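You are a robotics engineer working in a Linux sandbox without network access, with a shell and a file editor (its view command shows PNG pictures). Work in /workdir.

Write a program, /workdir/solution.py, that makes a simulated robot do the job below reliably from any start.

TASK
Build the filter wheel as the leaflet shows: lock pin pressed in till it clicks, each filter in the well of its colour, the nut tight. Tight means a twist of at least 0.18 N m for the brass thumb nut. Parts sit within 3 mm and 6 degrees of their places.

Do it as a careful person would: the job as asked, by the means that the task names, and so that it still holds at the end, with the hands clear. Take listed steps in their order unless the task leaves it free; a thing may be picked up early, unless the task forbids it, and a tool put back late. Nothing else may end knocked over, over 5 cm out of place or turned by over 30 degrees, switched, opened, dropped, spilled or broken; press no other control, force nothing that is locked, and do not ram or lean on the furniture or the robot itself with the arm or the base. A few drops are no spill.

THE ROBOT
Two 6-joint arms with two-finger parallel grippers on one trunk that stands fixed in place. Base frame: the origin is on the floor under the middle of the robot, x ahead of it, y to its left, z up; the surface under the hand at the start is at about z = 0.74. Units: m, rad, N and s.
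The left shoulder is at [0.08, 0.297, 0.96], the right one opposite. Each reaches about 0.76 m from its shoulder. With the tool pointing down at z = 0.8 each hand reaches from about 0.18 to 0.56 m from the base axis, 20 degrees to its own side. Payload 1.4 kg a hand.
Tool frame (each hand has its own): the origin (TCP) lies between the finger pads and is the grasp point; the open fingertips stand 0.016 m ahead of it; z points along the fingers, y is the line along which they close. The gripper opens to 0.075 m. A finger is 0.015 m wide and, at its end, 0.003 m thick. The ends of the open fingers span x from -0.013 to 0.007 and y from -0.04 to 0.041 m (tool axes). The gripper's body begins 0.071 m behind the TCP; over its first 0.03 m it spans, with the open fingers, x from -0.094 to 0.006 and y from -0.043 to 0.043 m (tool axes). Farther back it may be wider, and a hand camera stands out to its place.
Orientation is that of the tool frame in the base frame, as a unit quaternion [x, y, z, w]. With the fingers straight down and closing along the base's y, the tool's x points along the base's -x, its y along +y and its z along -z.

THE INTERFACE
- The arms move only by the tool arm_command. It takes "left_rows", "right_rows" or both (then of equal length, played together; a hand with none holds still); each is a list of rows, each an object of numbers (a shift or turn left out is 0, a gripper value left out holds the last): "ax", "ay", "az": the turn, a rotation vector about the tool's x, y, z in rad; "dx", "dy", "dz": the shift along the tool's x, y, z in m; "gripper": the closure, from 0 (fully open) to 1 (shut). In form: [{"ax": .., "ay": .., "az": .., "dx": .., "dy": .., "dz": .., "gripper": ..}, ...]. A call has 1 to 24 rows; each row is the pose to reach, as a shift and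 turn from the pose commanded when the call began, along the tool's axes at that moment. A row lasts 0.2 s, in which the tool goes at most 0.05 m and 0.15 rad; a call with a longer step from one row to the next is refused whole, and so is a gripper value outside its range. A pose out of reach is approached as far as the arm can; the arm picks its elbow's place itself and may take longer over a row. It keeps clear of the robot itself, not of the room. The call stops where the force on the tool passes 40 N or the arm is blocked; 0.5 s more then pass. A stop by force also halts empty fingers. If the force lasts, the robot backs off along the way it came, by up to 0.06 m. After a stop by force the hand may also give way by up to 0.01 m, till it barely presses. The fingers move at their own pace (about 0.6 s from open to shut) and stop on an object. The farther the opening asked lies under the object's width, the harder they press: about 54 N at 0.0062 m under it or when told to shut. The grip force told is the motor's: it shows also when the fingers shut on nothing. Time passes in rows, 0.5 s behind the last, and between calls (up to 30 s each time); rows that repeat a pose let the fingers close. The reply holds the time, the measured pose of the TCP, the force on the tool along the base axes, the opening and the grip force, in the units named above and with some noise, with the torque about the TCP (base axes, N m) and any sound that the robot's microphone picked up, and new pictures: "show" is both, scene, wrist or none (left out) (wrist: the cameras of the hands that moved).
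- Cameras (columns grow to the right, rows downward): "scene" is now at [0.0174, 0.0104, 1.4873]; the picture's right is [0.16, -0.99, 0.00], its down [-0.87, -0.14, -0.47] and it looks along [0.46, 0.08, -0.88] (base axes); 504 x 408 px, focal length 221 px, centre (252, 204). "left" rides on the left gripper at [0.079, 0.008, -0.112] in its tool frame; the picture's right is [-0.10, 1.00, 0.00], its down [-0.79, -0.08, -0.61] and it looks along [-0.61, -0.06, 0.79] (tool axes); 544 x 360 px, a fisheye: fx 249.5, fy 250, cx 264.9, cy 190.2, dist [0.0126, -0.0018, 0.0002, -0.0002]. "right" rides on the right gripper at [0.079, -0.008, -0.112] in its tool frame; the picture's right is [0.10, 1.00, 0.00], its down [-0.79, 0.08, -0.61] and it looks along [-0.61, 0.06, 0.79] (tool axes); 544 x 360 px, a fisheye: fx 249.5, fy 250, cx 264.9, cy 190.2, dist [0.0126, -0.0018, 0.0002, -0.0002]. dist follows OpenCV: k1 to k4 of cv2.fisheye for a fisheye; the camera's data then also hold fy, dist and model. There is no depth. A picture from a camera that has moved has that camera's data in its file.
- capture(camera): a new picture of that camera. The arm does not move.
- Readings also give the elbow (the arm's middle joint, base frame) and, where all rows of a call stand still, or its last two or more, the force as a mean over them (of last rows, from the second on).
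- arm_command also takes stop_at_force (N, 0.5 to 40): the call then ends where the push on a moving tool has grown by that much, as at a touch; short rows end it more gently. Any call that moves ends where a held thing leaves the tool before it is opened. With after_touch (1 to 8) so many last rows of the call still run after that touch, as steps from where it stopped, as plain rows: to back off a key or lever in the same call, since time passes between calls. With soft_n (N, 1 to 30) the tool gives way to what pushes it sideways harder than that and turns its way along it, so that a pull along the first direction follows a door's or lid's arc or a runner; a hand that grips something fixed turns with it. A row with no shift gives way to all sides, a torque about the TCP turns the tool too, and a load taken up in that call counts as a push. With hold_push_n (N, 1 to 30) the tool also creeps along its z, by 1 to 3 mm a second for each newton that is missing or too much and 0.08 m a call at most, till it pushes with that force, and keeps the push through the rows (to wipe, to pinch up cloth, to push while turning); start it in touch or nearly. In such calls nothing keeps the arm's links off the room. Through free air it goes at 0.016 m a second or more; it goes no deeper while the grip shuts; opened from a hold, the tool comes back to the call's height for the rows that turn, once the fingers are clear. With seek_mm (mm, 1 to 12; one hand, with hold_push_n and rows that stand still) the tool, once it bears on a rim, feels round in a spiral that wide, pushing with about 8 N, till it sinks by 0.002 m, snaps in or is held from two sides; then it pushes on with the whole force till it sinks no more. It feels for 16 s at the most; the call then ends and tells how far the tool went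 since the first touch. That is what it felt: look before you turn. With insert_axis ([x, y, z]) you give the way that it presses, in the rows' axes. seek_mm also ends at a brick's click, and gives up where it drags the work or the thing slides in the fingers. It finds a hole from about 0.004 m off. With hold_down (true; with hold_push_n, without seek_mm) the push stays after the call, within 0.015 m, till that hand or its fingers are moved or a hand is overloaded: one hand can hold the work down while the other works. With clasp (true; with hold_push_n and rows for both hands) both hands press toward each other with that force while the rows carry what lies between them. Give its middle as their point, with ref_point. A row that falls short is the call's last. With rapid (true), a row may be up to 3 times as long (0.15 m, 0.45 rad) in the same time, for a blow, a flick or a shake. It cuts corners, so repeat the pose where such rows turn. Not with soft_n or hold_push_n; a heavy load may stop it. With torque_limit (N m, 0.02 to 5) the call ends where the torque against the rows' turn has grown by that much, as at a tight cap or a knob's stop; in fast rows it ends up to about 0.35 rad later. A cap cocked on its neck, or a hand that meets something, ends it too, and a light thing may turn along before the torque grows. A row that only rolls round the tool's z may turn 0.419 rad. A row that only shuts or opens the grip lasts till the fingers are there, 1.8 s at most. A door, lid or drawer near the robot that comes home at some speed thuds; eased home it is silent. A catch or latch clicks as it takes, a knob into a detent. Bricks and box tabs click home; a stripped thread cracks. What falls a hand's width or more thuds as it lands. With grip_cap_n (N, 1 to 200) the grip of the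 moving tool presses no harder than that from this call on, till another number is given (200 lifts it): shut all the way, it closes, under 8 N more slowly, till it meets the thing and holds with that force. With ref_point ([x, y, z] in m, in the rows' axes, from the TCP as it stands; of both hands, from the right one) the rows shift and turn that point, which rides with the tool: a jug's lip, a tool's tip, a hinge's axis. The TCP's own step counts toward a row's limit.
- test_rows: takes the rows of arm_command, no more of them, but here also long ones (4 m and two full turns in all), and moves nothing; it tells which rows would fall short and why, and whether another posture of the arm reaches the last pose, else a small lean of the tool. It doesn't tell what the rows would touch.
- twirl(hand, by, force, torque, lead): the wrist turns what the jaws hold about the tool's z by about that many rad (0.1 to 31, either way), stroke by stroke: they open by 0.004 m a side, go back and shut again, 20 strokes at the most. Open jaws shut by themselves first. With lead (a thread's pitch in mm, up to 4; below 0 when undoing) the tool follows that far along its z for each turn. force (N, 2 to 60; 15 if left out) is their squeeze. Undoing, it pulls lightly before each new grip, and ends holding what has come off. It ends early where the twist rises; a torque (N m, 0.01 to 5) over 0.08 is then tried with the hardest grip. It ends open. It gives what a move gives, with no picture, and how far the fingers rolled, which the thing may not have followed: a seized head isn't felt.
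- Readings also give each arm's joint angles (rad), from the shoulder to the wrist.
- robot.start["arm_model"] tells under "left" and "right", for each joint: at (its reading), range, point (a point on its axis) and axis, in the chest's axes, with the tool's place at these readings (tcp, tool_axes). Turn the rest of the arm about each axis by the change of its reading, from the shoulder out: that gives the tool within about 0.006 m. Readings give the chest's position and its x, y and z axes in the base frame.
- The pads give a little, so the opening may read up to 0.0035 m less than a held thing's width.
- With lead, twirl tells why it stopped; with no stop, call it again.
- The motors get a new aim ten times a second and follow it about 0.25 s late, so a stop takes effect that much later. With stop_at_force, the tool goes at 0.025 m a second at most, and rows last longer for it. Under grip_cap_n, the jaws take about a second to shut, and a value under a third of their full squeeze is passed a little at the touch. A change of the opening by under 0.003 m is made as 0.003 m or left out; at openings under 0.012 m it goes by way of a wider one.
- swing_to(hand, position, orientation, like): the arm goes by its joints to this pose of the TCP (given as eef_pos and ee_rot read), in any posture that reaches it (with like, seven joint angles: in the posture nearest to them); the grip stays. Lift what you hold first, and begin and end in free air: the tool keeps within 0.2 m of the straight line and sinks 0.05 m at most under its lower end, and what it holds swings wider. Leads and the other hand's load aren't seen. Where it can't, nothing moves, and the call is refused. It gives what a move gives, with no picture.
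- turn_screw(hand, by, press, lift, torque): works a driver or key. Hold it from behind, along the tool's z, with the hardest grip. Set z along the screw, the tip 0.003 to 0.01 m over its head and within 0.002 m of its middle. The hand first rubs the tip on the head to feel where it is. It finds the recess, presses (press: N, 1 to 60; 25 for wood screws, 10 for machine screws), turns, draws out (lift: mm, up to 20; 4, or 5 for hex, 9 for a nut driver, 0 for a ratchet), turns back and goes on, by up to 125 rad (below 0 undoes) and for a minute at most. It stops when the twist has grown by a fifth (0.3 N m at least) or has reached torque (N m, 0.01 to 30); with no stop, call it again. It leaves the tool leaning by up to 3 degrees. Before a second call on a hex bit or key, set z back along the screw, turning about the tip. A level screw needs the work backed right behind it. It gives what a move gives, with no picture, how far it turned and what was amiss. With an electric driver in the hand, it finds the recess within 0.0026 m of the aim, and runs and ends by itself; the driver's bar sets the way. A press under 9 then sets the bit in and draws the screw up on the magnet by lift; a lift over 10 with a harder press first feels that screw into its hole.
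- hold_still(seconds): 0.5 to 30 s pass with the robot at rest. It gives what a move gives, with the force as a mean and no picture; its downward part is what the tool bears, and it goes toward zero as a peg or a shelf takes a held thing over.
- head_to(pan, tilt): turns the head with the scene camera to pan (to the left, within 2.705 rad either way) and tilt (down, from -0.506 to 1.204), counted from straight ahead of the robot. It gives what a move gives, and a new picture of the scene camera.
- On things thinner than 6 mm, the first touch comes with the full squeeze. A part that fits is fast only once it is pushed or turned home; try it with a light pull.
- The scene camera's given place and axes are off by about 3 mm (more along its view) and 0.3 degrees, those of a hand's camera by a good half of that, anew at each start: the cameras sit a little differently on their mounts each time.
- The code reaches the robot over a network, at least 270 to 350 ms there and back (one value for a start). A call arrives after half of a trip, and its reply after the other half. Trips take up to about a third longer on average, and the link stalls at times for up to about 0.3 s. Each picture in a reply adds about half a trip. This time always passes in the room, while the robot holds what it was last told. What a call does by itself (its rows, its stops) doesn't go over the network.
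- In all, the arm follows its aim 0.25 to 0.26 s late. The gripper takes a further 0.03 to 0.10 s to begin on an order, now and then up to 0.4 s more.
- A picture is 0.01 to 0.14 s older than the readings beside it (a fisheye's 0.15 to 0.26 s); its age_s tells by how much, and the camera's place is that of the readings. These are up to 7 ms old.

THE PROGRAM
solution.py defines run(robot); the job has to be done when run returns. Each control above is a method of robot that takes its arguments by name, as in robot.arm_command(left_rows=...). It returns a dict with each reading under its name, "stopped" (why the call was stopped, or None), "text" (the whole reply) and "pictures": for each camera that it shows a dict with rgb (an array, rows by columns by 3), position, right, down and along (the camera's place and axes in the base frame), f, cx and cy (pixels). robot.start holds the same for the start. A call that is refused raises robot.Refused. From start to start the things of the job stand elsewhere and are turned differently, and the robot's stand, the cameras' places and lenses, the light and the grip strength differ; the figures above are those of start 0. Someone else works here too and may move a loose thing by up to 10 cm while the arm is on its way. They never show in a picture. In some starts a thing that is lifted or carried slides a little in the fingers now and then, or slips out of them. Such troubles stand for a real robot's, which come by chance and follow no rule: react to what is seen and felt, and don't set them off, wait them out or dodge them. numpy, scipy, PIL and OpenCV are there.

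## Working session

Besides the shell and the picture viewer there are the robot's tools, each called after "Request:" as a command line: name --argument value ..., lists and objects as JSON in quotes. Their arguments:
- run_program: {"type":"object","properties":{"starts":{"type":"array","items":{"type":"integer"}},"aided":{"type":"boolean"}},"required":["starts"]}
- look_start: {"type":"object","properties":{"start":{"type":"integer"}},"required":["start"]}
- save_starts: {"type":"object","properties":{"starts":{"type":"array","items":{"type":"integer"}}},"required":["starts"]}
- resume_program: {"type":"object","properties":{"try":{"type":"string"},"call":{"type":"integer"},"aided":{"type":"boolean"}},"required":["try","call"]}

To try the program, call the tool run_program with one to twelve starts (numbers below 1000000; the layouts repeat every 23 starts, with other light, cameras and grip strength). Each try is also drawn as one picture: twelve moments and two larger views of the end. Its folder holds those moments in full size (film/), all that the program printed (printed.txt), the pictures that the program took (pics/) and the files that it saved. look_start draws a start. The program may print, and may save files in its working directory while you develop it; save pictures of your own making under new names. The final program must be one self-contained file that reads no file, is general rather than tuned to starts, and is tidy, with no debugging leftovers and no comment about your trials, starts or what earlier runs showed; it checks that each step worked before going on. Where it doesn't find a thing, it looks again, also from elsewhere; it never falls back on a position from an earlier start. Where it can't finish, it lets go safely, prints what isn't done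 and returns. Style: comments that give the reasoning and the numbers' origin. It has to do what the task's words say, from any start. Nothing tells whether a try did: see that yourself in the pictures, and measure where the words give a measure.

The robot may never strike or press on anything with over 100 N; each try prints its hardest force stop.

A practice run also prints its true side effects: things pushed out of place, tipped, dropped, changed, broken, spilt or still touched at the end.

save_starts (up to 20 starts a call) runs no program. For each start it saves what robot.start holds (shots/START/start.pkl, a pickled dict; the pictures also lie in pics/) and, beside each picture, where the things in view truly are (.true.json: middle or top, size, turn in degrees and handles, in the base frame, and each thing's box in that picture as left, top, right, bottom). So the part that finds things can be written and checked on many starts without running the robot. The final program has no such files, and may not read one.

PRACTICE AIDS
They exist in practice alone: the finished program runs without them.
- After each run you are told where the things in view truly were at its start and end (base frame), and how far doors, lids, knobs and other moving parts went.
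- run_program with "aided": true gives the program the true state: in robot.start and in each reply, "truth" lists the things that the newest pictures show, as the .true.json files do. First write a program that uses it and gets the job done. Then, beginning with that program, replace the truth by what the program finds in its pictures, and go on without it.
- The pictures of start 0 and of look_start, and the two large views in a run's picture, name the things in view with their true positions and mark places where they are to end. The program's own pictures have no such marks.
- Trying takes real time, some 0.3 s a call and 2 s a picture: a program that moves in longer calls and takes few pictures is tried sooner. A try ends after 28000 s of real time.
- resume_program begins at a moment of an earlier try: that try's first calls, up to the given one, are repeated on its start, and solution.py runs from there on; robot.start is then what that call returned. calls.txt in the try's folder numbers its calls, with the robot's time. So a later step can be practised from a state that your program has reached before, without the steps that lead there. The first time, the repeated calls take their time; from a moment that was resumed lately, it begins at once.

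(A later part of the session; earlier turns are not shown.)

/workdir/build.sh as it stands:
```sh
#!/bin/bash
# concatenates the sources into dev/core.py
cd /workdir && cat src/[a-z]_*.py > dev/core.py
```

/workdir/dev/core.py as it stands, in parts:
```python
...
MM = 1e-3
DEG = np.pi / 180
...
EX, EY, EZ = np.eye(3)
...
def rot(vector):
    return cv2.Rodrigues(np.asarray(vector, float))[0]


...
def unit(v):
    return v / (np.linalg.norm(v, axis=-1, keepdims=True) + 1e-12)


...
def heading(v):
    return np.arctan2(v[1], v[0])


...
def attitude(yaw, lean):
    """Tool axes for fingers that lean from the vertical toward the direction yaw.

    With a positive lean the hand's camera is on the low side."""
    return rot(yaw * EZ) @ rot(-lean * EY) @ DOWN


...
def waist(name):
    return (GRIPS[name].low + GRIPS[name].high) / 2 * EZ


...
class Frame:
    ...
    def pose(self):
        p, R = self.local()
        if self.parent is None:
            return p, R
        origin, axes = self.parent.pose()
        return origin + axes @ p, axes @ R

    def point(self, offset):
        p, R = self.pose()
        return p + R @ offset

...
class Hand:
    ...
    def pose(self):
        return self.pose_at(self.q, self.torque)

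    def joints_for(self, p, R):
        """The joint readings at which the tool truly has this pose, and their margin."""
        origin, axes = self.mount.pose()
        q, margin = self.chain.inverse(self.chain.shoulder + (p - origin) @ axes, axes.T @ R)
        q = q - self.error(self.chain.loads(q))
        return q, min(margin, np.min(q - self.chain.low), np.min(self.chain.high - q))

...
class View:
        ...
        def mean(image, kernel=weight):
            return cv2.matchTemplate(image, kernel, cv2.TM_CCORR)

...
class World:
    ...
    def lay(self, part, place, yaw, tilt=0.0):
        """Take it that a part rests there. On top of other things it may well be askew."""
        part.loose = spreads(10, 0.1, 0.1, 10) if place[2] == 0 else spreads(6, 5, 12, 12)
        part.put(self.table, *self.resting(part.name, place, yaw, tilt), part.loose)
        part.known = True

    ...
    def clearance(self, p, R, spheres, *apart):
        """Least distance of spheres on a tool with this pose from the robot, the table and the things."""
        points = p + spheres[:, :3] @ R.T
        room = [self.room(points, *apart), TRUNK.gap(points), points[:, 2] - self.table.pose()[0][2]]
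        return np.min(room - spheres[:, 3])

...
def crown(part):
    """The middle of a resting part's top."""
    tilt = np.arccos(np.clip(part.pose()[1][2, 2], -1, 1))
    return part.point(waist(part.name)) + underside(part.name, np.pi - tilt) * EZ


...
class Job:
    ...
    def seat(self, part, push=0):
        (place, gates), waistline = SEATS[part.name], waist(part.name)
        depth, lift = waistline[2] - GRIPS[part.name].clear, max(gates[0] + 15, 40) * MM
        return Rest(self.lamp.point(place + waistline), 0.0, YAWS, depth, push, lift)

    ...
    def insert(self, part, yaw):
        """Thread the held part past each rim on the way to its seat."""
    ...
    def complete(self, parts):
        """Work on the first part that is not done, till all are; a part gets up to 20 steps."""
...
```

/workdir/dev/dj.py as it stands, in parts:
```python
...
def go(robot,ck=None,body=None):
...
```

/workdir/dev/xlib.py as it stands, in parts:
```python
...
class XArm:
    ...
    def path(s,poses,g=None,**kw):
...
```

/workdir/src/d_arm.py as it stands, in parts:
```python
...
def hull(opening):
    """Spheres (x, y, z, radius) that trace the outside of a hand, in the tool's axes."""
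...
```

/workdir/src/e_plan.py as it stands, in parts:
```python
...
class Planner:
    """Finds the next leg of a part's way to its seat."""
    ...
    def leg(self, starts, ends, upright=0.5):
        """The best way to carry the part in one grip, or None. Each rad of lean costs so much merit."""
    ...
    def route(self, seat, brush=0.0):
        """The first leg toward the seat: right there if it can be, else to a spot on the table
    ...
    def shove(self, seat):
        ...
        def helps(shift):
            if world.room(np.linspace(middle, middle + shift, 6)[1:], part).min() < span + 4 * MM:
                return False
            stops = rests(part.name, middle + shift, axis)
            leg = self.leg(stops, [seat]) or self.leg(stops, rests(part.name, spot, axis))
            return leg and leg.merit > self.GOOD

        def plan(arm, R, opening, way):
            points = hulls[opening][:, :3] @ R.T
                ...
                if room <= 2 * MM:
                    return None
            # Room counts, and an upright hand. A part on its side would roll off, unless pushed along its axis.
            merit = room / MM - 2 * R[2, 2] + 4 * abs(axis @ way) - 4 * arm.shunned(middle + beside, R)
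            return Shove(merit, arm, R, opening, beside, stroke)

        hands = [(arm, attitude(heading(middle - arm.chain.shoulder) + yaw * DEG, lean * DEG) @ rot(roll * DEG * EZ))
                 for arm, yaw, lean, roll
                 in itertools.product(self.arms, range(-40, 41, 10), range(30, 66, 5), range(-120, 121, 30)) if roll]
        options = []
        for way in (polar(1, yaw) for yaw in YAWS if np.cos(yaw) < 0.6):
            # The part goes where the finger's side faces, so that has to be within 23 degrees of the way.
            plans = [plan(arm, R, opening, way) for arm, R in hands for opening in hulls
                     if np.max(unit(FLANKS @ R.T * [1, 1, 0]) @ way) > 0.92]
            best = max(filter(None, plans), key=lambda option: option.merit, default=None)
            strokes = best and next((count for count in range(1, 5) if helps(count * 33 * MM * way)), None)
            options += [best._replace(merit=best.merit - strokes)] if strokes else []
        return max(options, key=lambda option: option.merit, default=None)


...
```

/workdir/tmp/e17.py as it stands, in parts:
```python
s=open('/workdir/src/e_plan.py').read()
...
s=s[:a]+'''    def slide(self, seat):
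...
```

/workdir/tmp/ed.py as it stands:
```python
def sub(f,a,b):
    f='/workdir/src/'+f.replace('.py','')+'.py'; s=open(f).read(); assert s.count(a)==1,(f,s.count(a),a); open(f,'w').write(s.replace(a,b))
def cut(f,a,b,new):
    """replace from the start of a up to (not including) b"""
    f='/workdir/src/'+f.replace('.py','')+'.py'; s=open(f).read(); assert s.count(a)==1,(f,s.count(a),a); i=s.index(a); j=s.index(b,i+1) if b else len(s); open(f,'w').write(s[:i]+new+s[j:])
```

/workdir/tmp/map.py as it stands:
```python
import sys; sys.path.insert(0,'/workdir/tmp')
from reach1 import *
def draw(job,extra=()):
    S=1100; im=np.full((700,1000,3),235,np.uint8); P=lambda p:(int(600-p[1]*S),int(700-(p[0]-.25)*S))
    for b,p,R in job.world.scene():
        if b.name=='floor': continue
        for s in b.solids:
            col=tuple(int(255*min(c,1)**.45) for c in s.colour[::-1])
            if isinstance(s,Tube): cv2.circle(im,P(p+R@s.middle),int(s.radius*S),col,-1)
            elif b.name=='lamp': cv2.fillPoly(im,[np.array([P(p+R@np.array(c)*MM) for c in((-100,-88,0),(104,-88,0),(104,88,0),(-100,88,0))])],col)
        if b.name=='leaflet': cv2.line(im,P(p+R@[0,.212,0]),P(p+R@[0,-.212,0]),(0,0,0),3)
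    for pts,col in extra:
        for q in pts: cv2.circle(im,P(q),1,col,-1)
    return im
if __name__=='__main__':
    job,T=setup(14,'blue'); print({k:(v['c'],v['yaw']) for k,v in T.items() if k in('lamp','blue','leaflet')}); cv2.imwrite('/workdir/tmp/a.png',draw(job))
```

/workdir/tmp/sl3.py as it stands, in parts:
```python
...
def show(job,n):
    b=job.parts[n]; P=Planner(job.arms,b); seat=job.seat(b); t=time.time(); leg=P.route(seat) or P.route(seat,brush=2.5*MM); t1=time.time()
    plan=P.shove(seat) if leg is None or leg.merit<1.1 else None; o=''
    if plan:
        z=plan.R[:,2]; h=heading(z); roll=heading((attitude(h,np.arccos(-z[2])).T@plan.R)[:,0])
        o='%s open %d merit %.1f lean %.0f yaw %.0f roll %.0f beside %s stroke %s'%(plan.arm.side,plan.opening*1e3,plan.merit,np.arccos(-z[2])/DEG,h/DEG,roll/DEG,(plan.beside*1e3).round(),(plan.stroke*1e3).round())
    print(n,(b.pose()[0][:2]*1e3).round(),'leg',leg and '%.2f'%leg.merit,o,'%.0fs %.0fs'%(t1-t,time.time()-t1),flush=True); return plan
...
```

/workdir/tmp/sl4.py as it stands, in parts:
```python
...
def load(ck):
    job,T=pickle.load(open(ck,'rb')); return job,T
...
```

View /workdir/tmp/a.png

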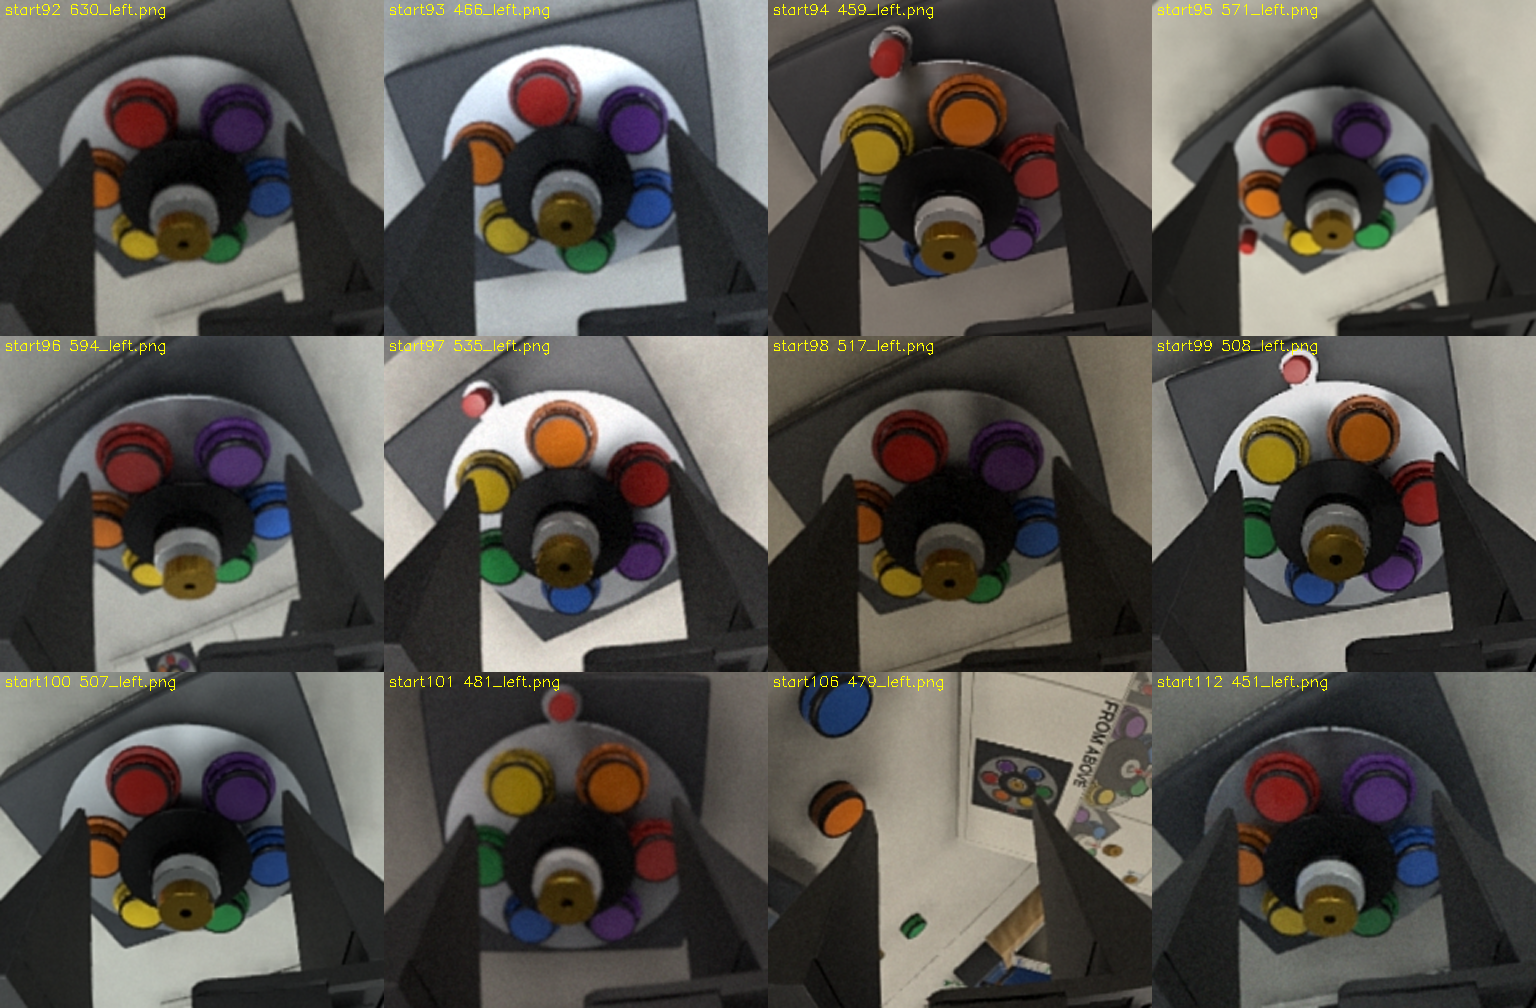

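```bash
cd /workdir; cat tmp/sl4.py tmp/sl3.py; ./L 069 | head -70; ./L 068 | head -40;  ./L 062 | head -40
```

```text
import sys,glob; sys.path.insert(0,'/workdir/dev'); sys.path.insert(0,'/workdir/tmp')
from dj import *
from sl3 import show
def load(ck):
    job,T=pickle.load(open(ck,'rb')); return job,T
if __name__=='__main__':
  for ck in (sorted(glob.glob('/workdir/runs/066_start106/ck*.pkl'),key=lambda p:int(p.split('ck')[-1][:-4]))[-1],'/workdir/runs/039_start37/ck211.pkl'):
    job,T=load(ck); job.__class__=Job; print(ck,[ (n,(job.parts[n].pose()[0]*1e3).round(),round(heading(job.parts[n].pose()[1][:,0])/DEG)) for n in('leaflet','lamp','blue','orange')],[a.hand.mount.pose()[0]*1e3 for a in job.arms],T.get('leaflet'))
    show(job,'blue')
import sys; sys.path.insert(0,'/workdir/tmp')
from map import *
def show(job,n):
    b=job.parts[n]; P=Planner(job.arms,b); seat=job.seat(b); t=time.time(); leg=P.route(seat) or P.route(seat,brush=2.5*MM); t1=time.time()
    plan=P.shove(seat) if leg is None or leg.merit<1.1 else None; o=''
    if plan:
        z=plan.R[:,2]; h=heading(z); roll=heading((attitude(h,np.arccos(-z[2])).T@plan.R)[:,0])
        o='%s open %d merit %.1f lean %.0f yaw %.0f roll %.0f beside %s stroke %s'%(plan.arm.side,plan.opening*1e3,plan.merit,np.arccos(-z[2])/DEG,h/DEG,roll/DEG,(plan.beside*1e3).round(),(plan.stroke*1e3).round())
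    print(n,(b.pose()[0][:2]*1e3).round(),'leg',leg and '%.2f'%leg.merit,o,'%.0fs %.0fs'%(t1-t,time.time()-t1),flush=True); return plan
if __name__=='__main__':
    job,T=setup(3,'washer'); show(job,'washer')
    for x in (770,785,800): job.world.lay(job.parts['washer'],np.array([x,-159,0])*MM,0); show(job,'washer')
    job,T=setup(14,'blue'); W=job.world; W.lay(W.parts['leaflet'],np.array([.757,-.041,0]),-12*DEG)
    for x,y,tilt,yaw in((671,-1,0,0),(671,10,0,0),(671,-15,0,0),(650,0,0,0),(630,0,0,0),(620,20,0,0),(700,0,0,0),(720,0,0,0),(671,10,90,0),(671,10,90,90)):
        W.lay(job.parts['blue'],np.array([x,y,0])*MM,yaw*DEG,tilt*DEG); show(job,'blue')
STEP washer #248 err [ 2. -0.  1.]
 SLIDE right 0 merit 1.8 [-7.85 27.58 13.57] [ -6.95 -39.39   0.  ] lean 60 [ 757. -159.  745.]
  slid #259 [ 2.1 -0.9  1. ] [ 761. -187.  745.] 0 shows 0.83
STEP washer #259 err [ 2. -1.  1.]
 SLIDE right 0 merit 0.9 [ 4.1  25.61 13.6 ] [-13.68 -37.59   0.  ] lean 60 [ 761. -187.  745.]
  slid #267 [ 1.7 -1.7  1. ] [ 756. -202.  745.] 0 shows 0.83
STEP washer #267 err [ 2. -2.  1.]
 SLIDE right 0 merit 3.8 [-1.69 27.52 13.62] [-13.68 -37.59   0.  ] lean 60 [ 756. -202.  745.]
  slid #275 [ 1.2 -1.8  1. ] [ 755. -232.  745.] 0 shows 0.85
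STEP washer #275 err [ 1. -2.  1.]
 SLIDE right 0 merit 4.0 [ 5.11 26.12 14.6 ] [-13.68 -37.59   0.  ] lean 55 [ 755. -232.  745.]
  slid #283 [ 1.9 -1.6  1. ] [ 750. -251.  745.] 0 shows 0.82
STEP washer #283 err [ 2. -2.  1.]
 SLIDE right 0 merit 4.9 [ 2.19 28.16 13.65] [-20.   -34.64   0.  ] lean 60 [ 750. -251.  745.]
  slid #291 [ 2.8 -1.8  1. ] [ 745. -280.  745.] 0 shows 0.84
STEP washer #291 err [ 3. -2.  1.]
 SLIDE right 0 merit 5.2 [ 2.41 29.79 13.25] [-13.68 -37.59   0.  ] lean 50 [ 745. -280.  745.]
  slid #299 [ 2.  -3.1  1.1] [ 744. -310.  745.] 0 shows 0.87
STEP washer #299 err [ 2. -3.  1.]
 grip right merit 1.1 tilt 0>0 to [0.53 0.07 0.83]
  confirm #303 washer 0.68 shows 0.54 [ 1.6 -3.2  1.1]
  held #306 lean 50 open 33.7 agr 0.67 err [ 1.2 -2.9  1.1] tilt 0 true 0
  above #313 bel [-0.3  0.8 26.7] t0 true [-0.8  2.3 27. ] t1 agr 0.63 lamp 0.82
  lower #314 bel [ 0.8 -1.4  6.1] t0 true [0.  0.2 6. ] t1 agr 0.69 lamp 0.82
  above #314 bel [ 0.8 -1.4  6.1] t0 true [0.  0.2 6. ] t1 agr 0.69 lamp 0.82
  lower #315 bel [ 0.4 -0.8 -0.2] t1 true [ 0.   0.2 -0. ] t1 agr 0.84 lamp 0.81
  seated washer True 0.55 #318 bel [ 0.1 -0.2 -0.5] t0 true [ 0.   0.2 -0. ] t0 agr 0.79 lamp 0.81
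  seated washer True 0.58 #322 bel [-0.3 -0.3 -0.3] t0 true [ 0.   0.2 -0. ] t0 agr 0.87 lamp 0.88
END ok done 12 calls 323 real 600 | tur [0.1 0.2 0. ] t0 pin [-0.5  0.1 -0.5] t0 pur [ 0.1  0.8 -0.2] t0 blu [ 0.5  0.  -0.2] t0 gre [ 0.5  0.4 -0.2] t0 yel [-0.   0.6 -0.2] t0 ora [-0.5  0.4 -0.2] t0
STEP washer #248 err [ 2. -0.  1.]
 SLIDE right merit 5.7 [11.73 36.73 41.35] [ -8.16 -46.29   0.  ] lean 60 [ 757. -159.  745.]
  slid #259 [ 2.6 -2.5  1. ] [ 762. -190.  745.] 0 shows 0.86
STEP washer #259 err [ 3. -3.  1.]
 SLIDE right merit 3.4 [23.49 35.09 41.57] [-23.5 -40.7   0. ] lean 65 [ 762. -190.  745.]
  slid #267 [ 2.3 -2.2  1. ] [ 754. -205.  745.] 0 shows 0.83
STEP washer #267 err [ 2. -2.  1.]
 SLIDE right merit 5.6 [32.29 25.64 41.56] [-28.34 -23.78   0.  ] lean 65 [ 754. -205.  745.]
  slid #275 [ 2.2 -2.3  1. ] [ 744. -212.  745.] 0 shows 0.83
STEP washer #275 err [ 2. -2.  1.]
 SLIDE right merit 6.0 [23.64 34.68 40.82] [-18.5  -32.04   0.  ] lean 55 [ 744. -212.  745.]
  slid #283 [ 1.4 -2.5  1. ] [ 740. -227.  745.] 0 shows 0.86
STEP washer #283 err [ 1. -3.  1.]
 grip right merit 1.1 tilt 0>0 to [0.53 0.07 0.83]
  confirm #287 washer 0.64 shows 0.51 [ 0.9 -2.   1. ]
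  held #290 lean 50 open 34.7 agr 0.75 err [ 1.1 -3.   1.1] tilt 1 true 0
  above #296 bel [ 0.1  0.7 27.8] t0 true [ 0.1  1.2 28. ] t0 agr 0.66 lamp 0.83
  lower #297 bel [ 0.5 -0.7  5.3] t1 true [0.  0.2 5. ] t1 agr 0.74 lamp 0.83
  above #297 bel [ 0.5 -0.7  5.3] t1 true [0.  0.2 5. ] t1 agr 0.74 lamp 0.83
  lower #298 bel [ 0.2 -0.2 -0.3] t0 true [ 0.   0.2 -0. ] t1 agr 0.87 lamp 0.81
  seated washer True 0.50 #301 bel [ 0.4  0.1 -0.3] t0 true [ 0.   0.2 -0. ] t0 agr 0.75 lamp 0.81
  seated washer True 0.58 #305 bel [-0.2 -0.2 -0.2] t0 true [ 0.   0.2 -0. ] t0 agr 0.88 lamp 0.89
END ok done 12 calls 306 real 357 | tur [0.1 0.2 0. ] t0 pin [-0.5  0.1 -0.5] t0 pur [ 0.1  0.8 -0.2] t0 blu [ 0.5  0.  -0.2] t0 gre [ 0.5  0.4 -0.2] t0 yel [-0.   0.6 -0.2] t0 ora [-0.5  0.4 -0.2] t0
STEP washer #248 err [ 2. -0.  1.]
 SLIDE right [11.23 29.04 -4.78] 0 [ -25.53 -144.77    0.  ] [ -24.31 -137.87    0.  ] lean 58 [ 757. -159.  745.]
  stroke #261 [ 2.4 -0.7  1. ] [ 754. -201.  745.] 0
  slid [ 2.4 -0.7  1. ] [ 754. -201.  745.] 0
STEP washer #261 err [ 2. -1.  1.]
 SLIDE right [ 26.76 -17.92  -4.79] 0 [-36.    30.21   0.  ] [-30.64  25.71   0.  ] lean 53 [ 754. -201.  745.]
  stroke #271 [ 2.9 -0.6  1. ] [ 736. -175.  745.] 0
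  slid [ 2.9 -0.6  1. ] [ 736. -175.  745.] 0
STEP washer #271 err [ 3. -1.  1.]
 SLIDE right [35.26 13.77 -4.8 ] 0 [-47.  -0.   0.] [-40.  -0.   0.] lean 53 [ 736. -175.  745.]
  confirm #275 washer 0.79 shows 0.38 [ 2.8 -0.3  1. ]
  stroke #280 [ 2.6 -0.7  1. ] [ 715. -175.  745.] 0
  slid [ 2.6 -0.7  1. ] [ 715. -175.  745.] 0
STEP washer #280 err [ 3. -1.  1.]
 grip right merit 1.3 tilt 0>0 to [0.53 0.07 0.83]
  held #288 lean 50 open 34.0 agr 0.77 err [ 1.8 -0.8  1. ] tilt 0 true 0
  above #294 bel [-0.6 -0.6 26.5] t0 true [-1.1 -0.7 27. ] t1 agr 0.76 lamp 0.83
  lower #295 bel [ 0.3 -0.1  4.5] t1 true [0.  0.2 5. ] t1 agr 0.71 lamp 0.82
  above #295 bel [ 0.3 -0.1  4.5] t1 true [0.  0.2 5. ] t1 agr 0.71 lamp 0.82
  lower #296 bel [ 0.1  0.1 -0.7] t0 true [ 0.   0.2 -0. ] t1 agr 0.82 lamp 0.82
  seated washer True 0.58 #299 bel [-0.2 -0.3 -0.3] t0 true [ 0.   0.2 -0. ] t0 agr 0.82 lamp 0.80
  seated washer True 0.59 #303 bel [-0.1 -0.6 -0.5] t0 true [ 0.   0.2 -0. ] t0 agr 0.89 lamp 0.88
END ok done 12 calls 304 real 275 | tur [0.1 0.2 0. ] t0 pin [-0.5  0.1 -0.5] t0 pur [ 0.1  0.8 -0.2] t0 blu [ 0.5  0.  -0.2] t0 gre [ 0.5  0.4 -0.2] t0 yel [-0.   0.6 -0.2] t0 ora [-0.5  0.4 -0.2] t0
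```

```bash
cd /workdir/tmp; cat > sl8.py <<'EOF'
from sl4 import *
FACES=unit(np.array([[1,0,0],[-1,0,.895]]))
def explore(job,name,openings,yaws,leans,rolls,length=.033,gap=.007):
    W=job.world; part=job.parts[name]; top=crown(part); middle=part.point(waist(name)); span=max(s.radius for s in part.solids)
    depth=(top[2]-W.table.pose()[0][2])/2; res=[]
    for op in openings:
      sph=hull(op)
      for arm,yaw,lean,roll in itertools.product(job.arms,yaws,leans,rolls):
        R=attitude(heading(top-arm.chain.shoulder)+yaw*DEG,lean*DEG)@rot(roll*DEG*EZ)
        if arm.hand.joints_for(middle+.02*EZ-.03*unit((middle-arm.chain.shoulder)*[1,1,0]),R)[1]<0: continue
        for fi,n in enumerate(FACES@R.T):
            way=unit(n*[1,1,0])
            if way@unit((middle-arm.chain.shoulder)*[1,1,0])>0.05: continue
            pts=sph[:,:3]@R.T; tip=pts[sph[:,2]>0,2].min(); pts=pts[pts[:,2]<tip+depth]
            front=pts[pts@way>np.max(pts@way)-2*MM].mean(0); beside=np.r_[-front[:2],top[2]-middle[2]-depth-tip]-(span+gap)*way
            r=[]
            for k in(0,1,.5):
                p=middle+beside+k*(length+gap)*way; reach=.1*min(arm.hand.joints_for(p+u*EZ,R)[1] for u in(0,.05))
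                r.append((reach,W.clearance(p,R,sph,part) if reach>0 else -1))
                if min(r[-1])<0: break
            r=np.min(r,0)
            if min(r)>.001: res.append((round(heading(way)/DEG),round(min(r)*1e3,1),op,arm.side,yaw,lean,roll,fi,round(n[2],2),(r*1e3).round(1)))
    best={}
    for r in res:
        k=round(r[0]/10)*10,r[2]
        if k not in best or r[1]>best[k][1]: best[k]=r
    for k in sorted(best): print(k,best[k])
if __name__=='__main__':
    job,T=load('/workdir/runs/039_start26/ck248.pkl'); t=time.time()
    explore(job,'washer',(0,.035,.07),range(-50,51,10),range(40,70,5),range(-120,121,15)); print(time.time()-t)
    job,T=load('/workdir/runs/066_start106/ck182.pkl')
    explore(job,'blue',(0,.035,.07),range(-50,51,10),range(40,70,5),range(-120,121,15)); print(time.time()-t)
EOF
OMP_NUM_THREADS=1 python sl8.py; cat dr2.py; sed -n 1,211p ../src/d_arm.py
```

```text
(-100, 0) (-95, np.float64(4.8), 0, 'right', 0, 60, -60, 0, np.float64(-0.43), array([7.3, 4.8]))
(-100, 0.035) (-95, np.float64(1.3), 0.035, 'right', 10, 60, -45, 0, np.float64(-0.61), array([1.3, 4.8]))
(-100, 0.07) (-102, np.float64(4.7), 0.07, 'right', 0, 65, -45, 0, np.float64(-0.64), array([4.7, 4.8]))
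(-90, 0) (-86, np.float64(4.8), 0, 'right', 0, 60, -75, 0, np.float64(-0.22), array([14.8,  4.8]))
(-90, 0.035) (-86, np.float64(4.8), 0.035, 'right', 0, 60, -75, 0, np.float64(-0.22), array([7.8, 4.8]))
(-90, 0.07) (-92, np.float64(4.8), 0.07, 'right', 0, 65, -60, 0, np.float64(-0.45), array([6.8, 4.8]))
(-80, 0) (-77, np.float64(4.8), 0, 'right', 10, 55, -75, 0, np.float64(-0.21), array([16.8,  4.8]))
(-80, 0.035) (-85, np.float64(4.8), 0.035, 'right', 0, 65, -75, 0, np.float64(-0.23), array([16.6,  4.8]))
(-80, 0.07) (-85, np.float64(4.8), 0.07, 'right', 0, 65, -75, 0, np.float64(-0.23), array([12.3,  4.8]))
(100, 0) (100, np.float64(4.8), 0, 'right', -20, 55, 60, 0, np.float64(-0.41), array([10.6,  4.8]))
(100, 0.035) (100, np.float64(4.8), 0.035, 'right', -10, 55, 75, 0, np.float64(-0.21), array([6.2, 4.8]))
(100, 0.07) (99, np.float64(4.8), 0.07, 'right', -10, 60, 75, 0, np.float64(-0.22), array([11.7,  4.8]))
(110, 0) (110, np.float64(4.8), 0, 'right', -10, 55, 60, 0, np.float64(-0.41), array([5.6, 4.8]))
(110, 0.035) (108, np.float64(4.8), 0.035, 'right', -10, 60, 60, 0, np.float64(-0.43), array([10.2,  4.8]))
(110, 0.07) (114, np.float64(4.8), 0.07, 'right', -10, 65, 45, 0, np.float64(-0.64), array([8.8, 4.8]))
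(120, 0) (118, np.float64(4.8), 0, 'right', 0, 60, 60, 0, np.float64(-0.43), array([6.3, 4.8]))
(120, 0.035) (115, np.float64(4.8), 0.035, 'right', 0, 65, 60, 0, np.float64(-0.45), array([9.8, 4.8]))
(120, 0.07) (115, np.float64(4.8), 0.07, 'right', 0, 65, 60, 0, np.float64(-0.45), array([6. , 4.8]))
2.9356563091278076
(-130, 0.07) (-130, np.float64(1.4), 0.07, 'left', -20, 65, -105, 0, np.float64(0.23), array([1.4, 1.6]))
(-120, 0.035) (-116, np.float64(3.7), 0.035, 'left', -10, 50, -105, 0, np.float64(0.2), array([7.6, 3.7]))
(-120, 0.07) (-125, np.float64(2.9), 0.07, 'left', 0, 55, -75, 0, np.float64(-0.21), array([10.5,  2.9]))
(-80, 0.07) (-82, np.float64(3.8), 0.07, 'right', 0, 55, -60, 0, np.float64(-0.41), array([4. , 3.8]))
(-70, 0.035) (-74, np.float64(2.1), 0.035, 'right', 20, 55, -45, 0, np.float64(-0.58), array([10.9,  2.1]))
(-70, 0.07) (-70, np.float64(5.6), 0.07, 'right', 20, 60, -45, 0, np.float64(-0.61), array([16.4,  5.6]))
(-60, 0.035) (-64, np.float64(4.4), 0.035, 'right', 30, 55, -45, 0, np.float64(-0.58), array([4.4, 7.6]))
(-60, 0.07) (-62, np.float64(2.3), 0.07, 'right', 20, 55, -60, 0, np.float64(-0.41), array([12.4,  2.3]))
(60, 0.035) (64, np.float64(2.1), 0.035, 'left', -20, 50, 60, 0, np.float64(-0.38), array([6.7, 2.1]))
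(70, 0.035) (74, np.float64(2.0), 0.035, 'left', -20, 55, 45, 0, np.float64(-0.58), array([6.7, 2. ]))
(70, 0.07) (70, np.float64(5.6), 0.07, 'left', -20, 60, 45, 0, np.float64(-0.61), array([12.1,  5.6]))
(120, 0.035) (116, np.float64(4.8), 0.035, 'right', 0, 45, 90, 0, np.float64(-0.0), array([5.2, 4.8]))
(120, 0.07) (125, np.float64(2.9), 0.07, 'right', 0, 55, 75, 0, np.float64(-0.21), array([15.4,  2.9]))
(130, 0.035) (126, np.float64(2.7), 0.035, 'right', 10, 50, 90, 0, np.float64(-0.0), array([2.7, 5.5]))
(130, 0.07) (126, np.float64(5.4), 0.07, 'right', 10, 55, 90, 0, np.float64(-0.0), array([5.7, 5.4]))
7.852231502532959
import sys,glob; sys.path.insert(0,'/workdir/dev')
from dv import *
d=glob.glob('/workdir/runs/%s*'%sys.argv[1])[0]; start,rec=pickle.load(open(d+'/rec.pkl','rb')); name=sys.argv[2]
for n,nm,kw,r in rec:
    if int(sys.argv[3])<=n<=int(sys.argv[4]):
        side='left' if 'left_rows' in kw else 'right'; T=truth(r.get('truth') or []); t=T.get(name)
        print(n,len(kw.get(side+'_rows',[])),np.array(r[side+'_eef_pos'])*1e3,r[side+'_ft_force'],r[side+'_opening'],t and (t['c']*1e3,t['tilt'],t['yaw']))


# ---------------------------------------------------------------- moving an arm

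def hull(opening):
    """Spheres (x, y, z, radius) that trace the outside of a hand, in the tool's axes."""
    half, spheres = opening / 2 / MM, []
    for z in (16.8, 13.8, 8, 1, -6, -14, -23, -33, -45, -57):
        thick = max(5.7 - 0.176 * z, 3.1 - 0.412 * z)
        back = 6 if z > 14 else 0.895 * z - 19.3
        for x in np.linspace(back, 6.6, 2 + int((6.6 - back) / 9)):
            spheres += [(x, s * y, z, 0) for s in (-1, 1) for y in (half, half + thick)]
    # The rack that drives the fingers; the body; the camera on its bracket; the wrist.
    spheres += itertools.product((-94, -75), np.linspace(-43, 43, 7), (-54, -68), [0])
    spheres += itertools.product(np.linspace(-82, -6, 5), np.linspace(-33, 33, 4), (-83, -103), [14])
    spheres += [(x, y, z, r) for x, z, r in ((82, -114, 24), (50, -125, 22), (20, -125, 22)) for y in (-8, 8)]
    spheres += [(-44, 0, z, 55) for z in (-150, -190, -230)]
    return np.array(spheres) * MM


def shaken(rows):
    """Keep the joints shaking on a way, or their friction would lead the hand off it."""
    return [q + 1.5 * Chain.STICK * (-1) ** k for k, q in enumerate(rows[:-1])] + [rows[-1]]


class Arm:
    """Drives one hand. The poses that it is given are true ones, as the belief has them."""

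    def __init__(self, robot, world, side):
        self.robot, self.world, self.side = robot, world, side
        self.hand = world.hands[side]
        self.chain = self.hand.chain
        self.aim = self.hand.q.copy()       # the commanded pose, as joint angles
        self.droop = np.zeros(3)            # how far the tool stays behind it with the present load
        self.held, self.parked, self.adrift, self.failed = None, False, False, []
        self.reply, self.told, self.view, self.seen = None, '', None, {}

    def take(self, reply):
        self.reply, self.told = reply, self.told + reply['text']
        self.hand.read(reply, None if reply['stopped'] else self.aim)
        self.adrift |= bool(reply['stopped']) or 'out of reach' in reply['text']
        if reply['stopped']:
            self.aim = self.hand.q.copy()
        if self.held:
            if self.hand.opening < GRIPS[self.held.name].width - 6 * MM:
                raise Lost(self.let_go(), 'has slipped from the fingers')
            self.world.belief.loosen(self.held.slot, 0.1 * self.held.loose)
        picture = (reply.get('pictures') or {}).get(self.side)
        if picture:
            self.view = View(picture, self.hand.camera)
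            self.seen = self.world.observe(self.view)

    def let_go(self):
        """The part in the hand stays behind, about where it is now."""
        part, self.held, self.droop = self.held, None, np.zeros(3)
        part.loose = spreads(4, 4, 8, 4)
        part.attach(self.world.table, 0.4 * part.loose)
        return part

    def send(self, path, opening=None, look=False, **options):
        """Play a list of joint vectors, one a row. Tells whether they were played to the end."""
        # A fisheye picture is up to 0.26 s old and the arm 0.26 s late: two rows let it settle.
        path, self.parked, self.told = list(path) + [path[-1]] * 2 * look, False, ''
        for first in range(0, len(path), 24):
            p, R = self.chain.forward(self.aim)[:2]
            rows = []
            for q in path[first:first + 24]:
                place, axes = self.chain.forward(q)[:2]
                step = np.r_[(place - p) @ R, rotvec(R.T @ axes)]
                rows.append(dict(zip(('dx', 'dy', 'dz', 'ax', 'ay', 'az'), step.tolist())))
            if opening is not None:
                rows[0]['gripper'] = float(np.clip(1 - opening / 0.075, 0, 1))
            show = {'show': 'wrist'} if look and first + 24 >= len(path) else {}
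            reply = self.robot.arm_command(**{self.side + '_rows': rows}, **show, **options)
            self.aim = q
            self.take(reply)
            if reply['stopped']:
                if 'torque_limit' in options:
                    return False
                raise Trouble(reply['stopped'])
        return True

    def stay(self, opening=None, look=False):
        """Stand still; four rows give the fingers the time to move."""
        self.send([self.aim] * (1 if opening is None else 4), opening, look)

    def anchor(self):
        """In free air: after a stop the commanded pose is only roughly known, so name it outright."""
        aim = np.clip(self.hand.q, self.chain.low + 0.01, self.chain.high - 0.01)
        p, R = self.chain.forward(aim)[:2]
        reply = self.robot.swing_to(hand=self.side, position=p.tolist(), like=np.insert(aim, 2, 0).tolist(),
                                    orientation=Rotation.from_matrix(R).as_quat().tolist())
        self.aim, self.adrift = aim, False
        self.take(reply)

    def shunned(self, p, R):
        """How often the hand has failed within about 3 cm and 20 degrees of this pose."""
        return sum(np.exp(-np.sum((p - place)[:2] ** 2) / 0.03 ** 2 - np.sum((R - axes) ** 2) / 0.5 ** 2)
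                   for place, axes in self.failed)

    def lag(self):
        return np.linalg.norm(self.chain.forward(self.aim)[0] - self.chain.forward(self.hand.q)[0])

    def pushing(self, q, force):
        """The aim that makes the soft joints push with this force on something that holds them at q."""
        return q + force @ self.chain.forward(q)[2][:3] / Chain.STIFF

    def joints(self, p, R):
        """The aim for a pose, with the weight of a held part made up for."""
        q = self.hand.joints_for(p + self.droop, R)[0]
        q = self.pushing(q, GRIPS[self.held.name].weight * EZ) if self.held else q
        return np.clip(q, self.chain.low + 0.01, self.chain.high - 0.01)

    def paced(self, corners, stride):
        """Rows from the aim through these joint vectors, none longer than stride. They start and
        end slowly: after an abrupt stop the soft arm overshoots by a quarter of its last step."""
        corners = np.array([self.aim, *corners])
        poses = [self.chain.forward(q)[:2] for q in corners]
        # A row may turn three times as many rad as it may go metres.
        costs = [max(np.linalg.norm(b[0] - a[0]), np.linalg.norm(rotvec(a[1].T @ b[1])) / 3) + 1e-9
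                 for a, b in zip(poses, poses[1:])]
        way, count = np.r_[0, np.cumsum(costs)], 4 + int(sum(costs) / stride) + int(min(sum(costs) / 0.03, 4))
        steps = np.minimum.reduce([np.arange(count) + 0.5, np.arange(count)[::-1] + 0.5, np.full(count, 4)])
        marks = way[-1] * np.cumsum(steps) / steps.sum()
        return list(np.array([np.interp(marks, way, column) for column in corners.T]).T)

    def straight(self, start, end):
        (p, R), turn = start, rotvec(end[1] @ start[1].T)
        count = 1 + int(max(np.linalg.norm(end[0] - p) / 0.02, np.linalg.norm(turn) / 0.08))
        return [self.joints(p + (end[0] - p) * k, rot(turn * k) @ R) for k in np.linspace(0, 1, count + 1)[1:]]

    def line(self, p, R, stride=0.025):
        return self.paced(self.straight(self.hand.pose(), (p, R)), stride)

    def easing(self, p, R):
        """Rows that end right at a pose: a shake that dies away leaves no joint stuck short of it."""
        rows = self.line(p, R)
        rows += [rows[-1]] * 9
        return rows[:-13] + [q + 3 * Chain.STICK * (-1) ** k * (1 - k / 12) for k, q in enumerate(rows[-13:])]

    def hover(self, p, R):
        """Ease to a pose in free air and look. Most of what the tool lacks is added to further aims."""
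        wanted = self.chain.forward(self.hand.joints_for(p, R)[0])[0]
        self.send(self.easing(p, R), look=True)
        self.droop += 0.8 * (wanted - self.chain.forward(self.hand.q)[0])
        self.droop = np.clip(self.droop, -8 * MM, 8 * MM)

    def rise(self, height, **options):
        p, R = self.hand.pose()
        self.send(self.line(p + height * EZ, R), **options)

    def bulk(self, opening):
        """Spheres around the hand and what it holds."""
        spheres = hull(opening)
        if self.held:
            p, R = self.held.local()
            rims = np.array([solid.at + polar(solid.radius, angle, z) for solid in self.held.solids
                             for z in (solid.low, solid.high) for angle in np.arange(0, 360, 30) * DEG])
            spheres = np.vstack([spheres, np.c_[p + rims @ R.T, np.zeros(len(rims))]])
        return spheres

    def travel(self, p, R, opening=None, look=False):
        """Rise, go round the shoulder, and come down. A part is carried no higher than it takes to
        clear things, so that it would not fall far; an empty hand keeps more distance."""
        world, start = self.world, self.hand.pose()
        spheres = self.bulk(max(self.hand.opening, opening or 0))
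        margin = (22 if self.held else 45) * MM
        floor = TABLE + (0.2 if not world.parts['lamp'].known else 0.03 if self.held else 0.08)
        first, last = self.joints(*start), self.joints(p, R)
        shares = np.linspace(0, 1, 2 + int(np.abs(last - first).max() / 0.04))
        places, turns = zip(*[self.hand.pose_at(first + k * (last - first)) for k in shares])
        places, apart = np.array(places), [self.held] if self.held else []
        for place, axes in zip(places, turns):
            place[2] = max(min(start[0][2], p[2]), floor - np.min(spheres[:, :3] @ axes[2] - spheres[:, 3]))
            while place[2] < TABLE + 0.3 and world.clearance(place, axes, spheres, *apart) < margin:
                place[2] += 5 * MM
        # Climb ahead of time, by 15 mm a step, and from and to the two ends.
        heights = np.r_[max(places[0, 2], start[0][2]), places[1:-1, 2], max(places[-1, 2], p[2])]
        steps = np.abs(np.arange(len(shares))[:, None] - np.arange(len(shares)))
        places[:, 2] = np.max(heights - 15 * MM * np.maximum(steps - 1, 0), axis=1)
        if places[0, 2] > start[0][2] + 4 * MM:
            self.rise(places[0, 2] - start[0][2])
        if self.adrift:
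            self.anchor()
        descend = places[-1, 2] > p[2] + 2 * MM
        self.send(self.paced([self.joints(*pose) for pose in zip(places[1:], turns[1:])], 0.035),
                  opening, look and not descend)
        if descend:
            self.send(self.line(p, R), look=look)
        if self.lag() > 35 * MM:        # friction accounts for up to 20 mm at full stretch
            self.adrift = True
            self.failed.append((p, R))
            raise Trouble('the hand falls short of its goal')

    def park(self):
        """Swing out to the arm's own side, out of the head camera's view of the table."""
        if not self.parked:
            away = 50 * DEG * np.sign(self.chain.shoulder[1])
            self.travel(self.chain.shoulder * [1, 1, 0] + polar(0.27, away, 1.0), attitude(away, 0))
            self.parked = True

    def vantage(self, point, distance, aside):
        """A pose from which the camera has a point in the middle of its picture, or None."""
        yaw = heading(point - self.chain.shoulder) + aside
        ways = itertools.product(np.arange(-10, 41, 10) * DEG, (1, 1.25, 1.5, 1.75, 2, 2.5))
        for lean, back in sorted(ways, key=lambda way: max(way[1], 1.5)):
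            R = attitude(yaw, lean)
            p = point - R @ (self.hand.lens_at + back * distance * self.hand.lens_axes[:, 2])
            if self.hand.joints_for(p, R)[1] > 0.1 and self.world.clearance(p, R, hull(0.075)) > 0.03:
                return p, R
        return None
```

```bash
cd /workdir; cp src/e_plan.py tmp/e_plan_069.py; python - <<'EOF'
import sys; sys.path.insert(0,'/workdir/tmp')
from ed import *
sub('e_plan','''            return leg and leg.merit > self.GOOD

        def plan''','''            return leg and leg.merit > (self.POOR + self.GOOD) / 2

        def plan''')
sub('e_plan','range(-120, 121, 30)) if roll]','range(-120, 121, 15)) if roll]')
sub('e_plan','''            # The part goes where the finger's side faces, so that has to be within 23 degrees of the way.''','''            # The part goes where the finger's side faces, so that has to be within 6 degrees of the way.''')
sub('e_plan','@ way) > 0.92]','@ way) > 0.995]')
sub('e_plan','for count in range(1, 5) if helps','for count in range(1, 7) if helps')
EOF
./build.sh; cd tmp; cat > sl9.py <<'EOF'
from sl4 import *
def walk(job,name,step=.026):
    job.__class__=Job; W=job.world; part=job.parts[name]
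    for k in range(8):
        plan=show(job,name)
        P=Planner(job.arms,part); seat=job.seat(part); leg=P.route(seat) or P.route(seat,brush=2.5*MM)
        if not plan or leg and leg.merit>=P.POOR: break
        W.lay(part,(part.pose()[0]+unit(plan.stroke)*step)*[1,1,0],0)
job,T=load('/workdir/runs/039_start26/ck248.pkl'); walk(job,'washer')
job,T=load('/workdir/runs/066_start106/ck182.pkl'); walk(job,'blue')
EOF
OMP_NUM_THREADS=1 timeout 570 python sl9.py
```

```text
washer [ 759. -159.] leg None right open 0 merit 2.8 lean 60 yaw 11 roll 60 beside [  2. -29.  14.] stroke [-20.  35.   0.] 1s 36s
washer [ 746. -137.] leg None right open 70 merit 3.8 lean 65 yaw 13 roll -45 beside [16.  4. 36.] stroke [ -7. -39.   0.] 1s 33s
washer [ 741. -162.] leg None right open 0 merit 5.1 lean 55 yaw 11 roll -60 beside [-7. 28. 14.] stroke [ -7. -39.   0.] 1s 33s
washer [ 737. -188.] leg 1.15  14s 0s
blue [670.   0.] leg None right open 35 merit 6.9 lean 60 yaw 66 roll -45 beside [ 14. -33.  25.] stroke [-7. 39.  0.] 2s 28s
blue [666.  26.] leg 0.76 left open 35 merit 7.1 lean 55 yaw -54 roll 45 beside [  4. -22.  25.] stroke [14. 38.  0.] 14s 30s
blue [675.  50.] leg 1.46  1s 0s
```

```bash
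cd /workdir; cat > solution.py <<'EOF'
import sys; sys.path.insert(0,'/workdir/dev')
from dj import *
def run(robot):
    go(robot,ck='/workdir/runs/039_start26/ck248.pkl',body=lambda job,R: job.complete([job.parts['washer']]))
EOF
```

```text
(no output)
```

Request:
resume_program --try "039_start26" --call 248 --aided true

```text
start 26: the program ran to its end; ended at 1945 s after 177 calls; force stops 0; side effects: none; picture: runs/070_start26/film.png
truly, at the start (base frame, m): filter viewer lamp middle [0.529, 0.069, 0.792], turned -84.0 degrees; opal diffuser middle [0.463, 0.498, 0.746], turned -121.0 degrees; brass collar middle [0.421, 0.294, 0.747], turned 22.0 degrees; filter turret middle [0.581, 0.322, 0.757], turned 103.0 degrees; red filter cell middle [0.41, -0.203, 0.748], turned -71.0 degrees; orange filter cell middle [0.567, -0.267, 0.748], turned 70.0 degrees; yellow filter cell middle [0.396, -0.015, 0.748], turned 12.0 degrees; green filter cell middle [0.467, -0.371, 0.748], turned -11.0 degrees; blue filter cell middle [0.682, -0.007, 0.748], turned 61.0 degrees; purple filter cell middle [0.533, -0.177, 0.748], turned 178.0 degrees; keeper ring middle [0.448, -0.105, 0.747], turned -89.0 degrees; thick washer middle [0.757, -0.159, 0.745], turned -62.0 degrees; brass thumb nut middle [0.675, -0.098, 0.747], turned -96.0 degrees; lock pin middle [0.384, 0.157, 0.747], turned -121.0 degrees; pin holder middle [0.425, 0.425, 0.75], turned -90.0 degrees
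truly, at the end (base frame, m): filter viewer lamp middle [0.529, 0.069, 0.792], turned -84.0 degrees; filter turret middle [0.53, 0.061, 0.809], turned -84.0 degrees; red filter cell middle [0.477, 0.065, 0.804], turned -51.0 degrees; orange filter cell middle [0.508, 0.024, 0.804], turned 110.0 degrees; yellow filter cell middle [0.56, 0.029, 0.804], turned 22.0 degrees; green filter cell middle [0.581, 0.076, 0.804], turned 28.0 degrees; blue filter cell middle [0.55, 0.118, 0.804], turned 90.0 degrees; purple filter cell middle [0.499, 0.113, 0.804], turned -152.0 degrees; keeper ring middle [0.529, 0.072, 0.819], turned -69.0 degrees; thick washer middle [0.733, -0.157, 0.745], turned -81.0 degrees; brass thumb nut middle [0.675, -0.098, 0.747], turned -96.0 degrees; lock pin middle [0.538, -0.016, 0.798], turned 150.0 degrees; pin holder middle [0.425, 0.425, 0.75], turned -90.0 degrees
TROUBLE it takes too many steps 11
```

```bash
cd /workdir; cp tmp/sol_065.py solution.py; ./L 070 | head -120
```

```text
STEP washer #248 err [ 2. -0.  1.]
 SLIDE right 0 merit 2.8 [  2.36 -29.01  13.57] [-20.    34.64   0.  ] lean 60 [ 757. -159.  745.]
  confirm #254 washer 0.69 shows 0.66 [ 1.7 -0.   1. ]
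  slid #259 [3.3 0.2 1. ] [ 748. -127.  745.] 0 shows 0.74
STEP washer #259 err [3. 0. 1.]
 SLIDE right 0.07 merit 2.4 [ 9.77  3.95 35.78] [ -6.95 -39.39   0.  ] lean 65 [ 748. -127.  745.]
  slid #268 [ 3.5 -1.3  1. ] [ 752. -155.  745.] 0 shows 0.71
STEP washer #268 err [ 3. -1.  1.]
 SLIDE right 0.07 merit 3.0 [12.88  1.86 35.8 ] [-25.71  30.64   0.  ] lean 65 [ 752. -155.  745.]
  confirm #276 washer 0.67 shows 0.63 [ 2.3 -0.5  1.1]
  slid #276 [ 2.3 -0.5  1.1] [ 742. -127.  745.] 0 shows 0.63
STEP washer #276 err [ 2. -0.  1.]
 SLIDE right 0.07 merit 3.0 [ 9.8   3.95 35.77] [ -6.95 -39.39   0.  ] lean 65 [ 742. -127.  745.]
  slid #284 [ 2.9 -0.9  1.1] [ 745. -156.  745.] 0 shows 0.68
STEP washer #284 err [ 3. -1.  1.]
 SLIDE right 0.07 merit 4.7 [ 9.45  2.13 35.8 ] [-13.68 -37.59   0.  ] lean 65 [ 745. -156.  745.]
  slid #292 [ 3.2 -1.8  1.1] [ 744. -185.  745.] 0 shows 0.71
STEP washer #292 err [ 3. -2.  1.]
 SLIDE right 0 merit 5.0 [-6.79 28.07 14.58] [ -6.95 -39.39   0.  ] lean 55 [ 744. -185.  745.]
  slid #300 [ 2.8 -1.3  1.1] [ 746. -215.  745.] 0 shows 0.83
STEP washer #300 err [ 3. -1.  1.]
 SLIDE right 0 merit 5.2 [ -0.71 -28.39  15.46] [-13.68  37.59   0.  ] lean 50 [ 746. -215.  745.]
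  slid #309 [1.5 0.2 1.2] [ 745. -185.  745.] 0 shows 0.72
STEP washer #309 err [2. 0. 1.]
 SLIDE right 0 merit 5.1 [-6.8  28.04 14.56] [ -6.95 -39.39   0.  ] lean 55 [ 745. -185.  745.]
  slid #318 [ 2.1 -0.5  1.2] [ 749. -215.  745.] 0 shows 0.83
STEP washer #318 err [ 2. -0.  1.]
 SLIDE right 0 merit 5.1 [  3.38 -25.8   15.32] [-20.    34.64   0.  ] lean 55 [ 749. -215.  745.]
  slid #327 [ 2.8 -0.1  1.2] [ 748. -187.  745.] 0 shows 0.73
STEP washer #327 err [ 3. -0.  1.]
 SLIDE right 0.035 merit 5.0 [ 7.82 14.41 25.11] [-13.68 -37.59   0.  ] lean 60 [ 748. -187.  745.]
  slid #335 [ 2.5 -0.9  1.2] [ 749. -216.  745.] 0 shows 0.78
STEP washer #335 err [ 3. -1.  1.]
 SLIDE right 0 merit 5.1 [  3.37 -25.78  15.34] [-20.    34.64   0.  ] lean 55 [ 749. -216.  745.]
  confirm #338 washer 0.69 shows 0.63 [ 2.3 -1.   1.2]
  slid #343 [1.5 0.4 1.3] [ 748. -188.  745.] 0 shows 0.72
STEP washer #343 err [1. 0. 1.]
 SLIDE right 0 merit 5.2 [  2.91 -26.12  15.29] [-20.    34.64   0.  ] lean 55 [ 748. -188.  745.]
  confirm #346 washer 0.69 shows 0.64 [ 0.9 -1.   1.3]
  slid #351 [3.  0.5 1.3] [ 744. -159.  745.] 0 shows 0.74
STEP washer #351 err [3. 1. 1.]
 SLIDE right 0.07 merit 4.8 [10.59  2.02 35.75] [-25.71  30.64   0.  ] lean 65 [ 744. -159.  745.]
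  confirm #359 washer 0.65 shows 0.61 [1.8 0.6 1.3]
  slid #359 [1.8 0.6 1.3] [ 731. -131.  745.] 0 shows 0.61
STEP washer #359 err [2. 1. 1.]
 SLIDE right 0 merit 5.3 [-11.47  28.26  14.37] [  0. -40.   0.] lean 50 [ 731. -131.  745.]
  slid #368 [ 3.  -1.   1.3] [ 735. -160.  745.] 0 shows 0.85
STEP washer #368 err [ 3. -1.  1.]
 SLIDE right 0 merit 5.3 [-11.28  28.68  14.38] [  0. -40.   0.] lean 50 [ 735. -160.  745.]
  slid #376 [ 3.  -1.1  1.3] [ 739. -190.  745.] 0 shows 0.85
STEP washer #376 err [ 3. -1.  1.]
 SLIDE right 0 merit 5.3 [-11.22  31.43  13.15] [  0. -40.   0.] lean 50 [ 739. -190.  745.]
  slid #384 [ 2.5 -3.3  1.2] [ 740. -219.  745.] 0 shows 0.88
STEP washer #384 err [ 3. -3.  1.]
 SLIDE right 0 merit 5.5 [ -5.56 -27.63  16.19] [-6.95 39.39  0.  ] lean 45 [ 740. -219.  745.]
  slid #393 [2.  0.1 1.2] [ 738. -189.  745.] 0 shows 0.74
STEP washer #393 err [2. 0. 1.]
 SLIDE right 0 merit 5.4 [-11.25  31.39  13.23] [  0. -40.   0.] lean 50 [ 738. -189.  745.]
  slid #402 [ 2.5 -2.9  1.2] [ 740. -218.  745.] 0 shows 0.86
STEP washer #402 err [ 2. -3.  1.]
 SLIDE right 0 merit 5.5 [ -5.55 -27.65  16.22] [-6.95 39.39  0.  ] lean 45 [ 740. -218.  745.]
  slid #411 [ 2.3 -0.2  1.2] [ 741. -187.  745.] 0 shows 0.74
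STEP washer #411 err [ 2. -0.  1.]
 SLIDE right 0 merit 5.4 [ -0.88 -28.6   15.5 ] [-13.68  37.59   0.  ] lean 50 [ 741. -187.  745.]
  slid #419 [3.1 0.1 1.2] [ 733. -157.  745.] 0 shows 0.72
END TROUBLE it takes too many steps done 11 calls 425 real 1678 | tur [0.1 0.2 0. ] t0 pin [-0.5  0.1 -0.5] t0 pur [ 0.1  0.8 -0.2] t0 blu [ 0.5  0.  -0.2] t0 gre [ 0.5  0.4 -0.2] t0 yel [-0.   0.6 -0
```

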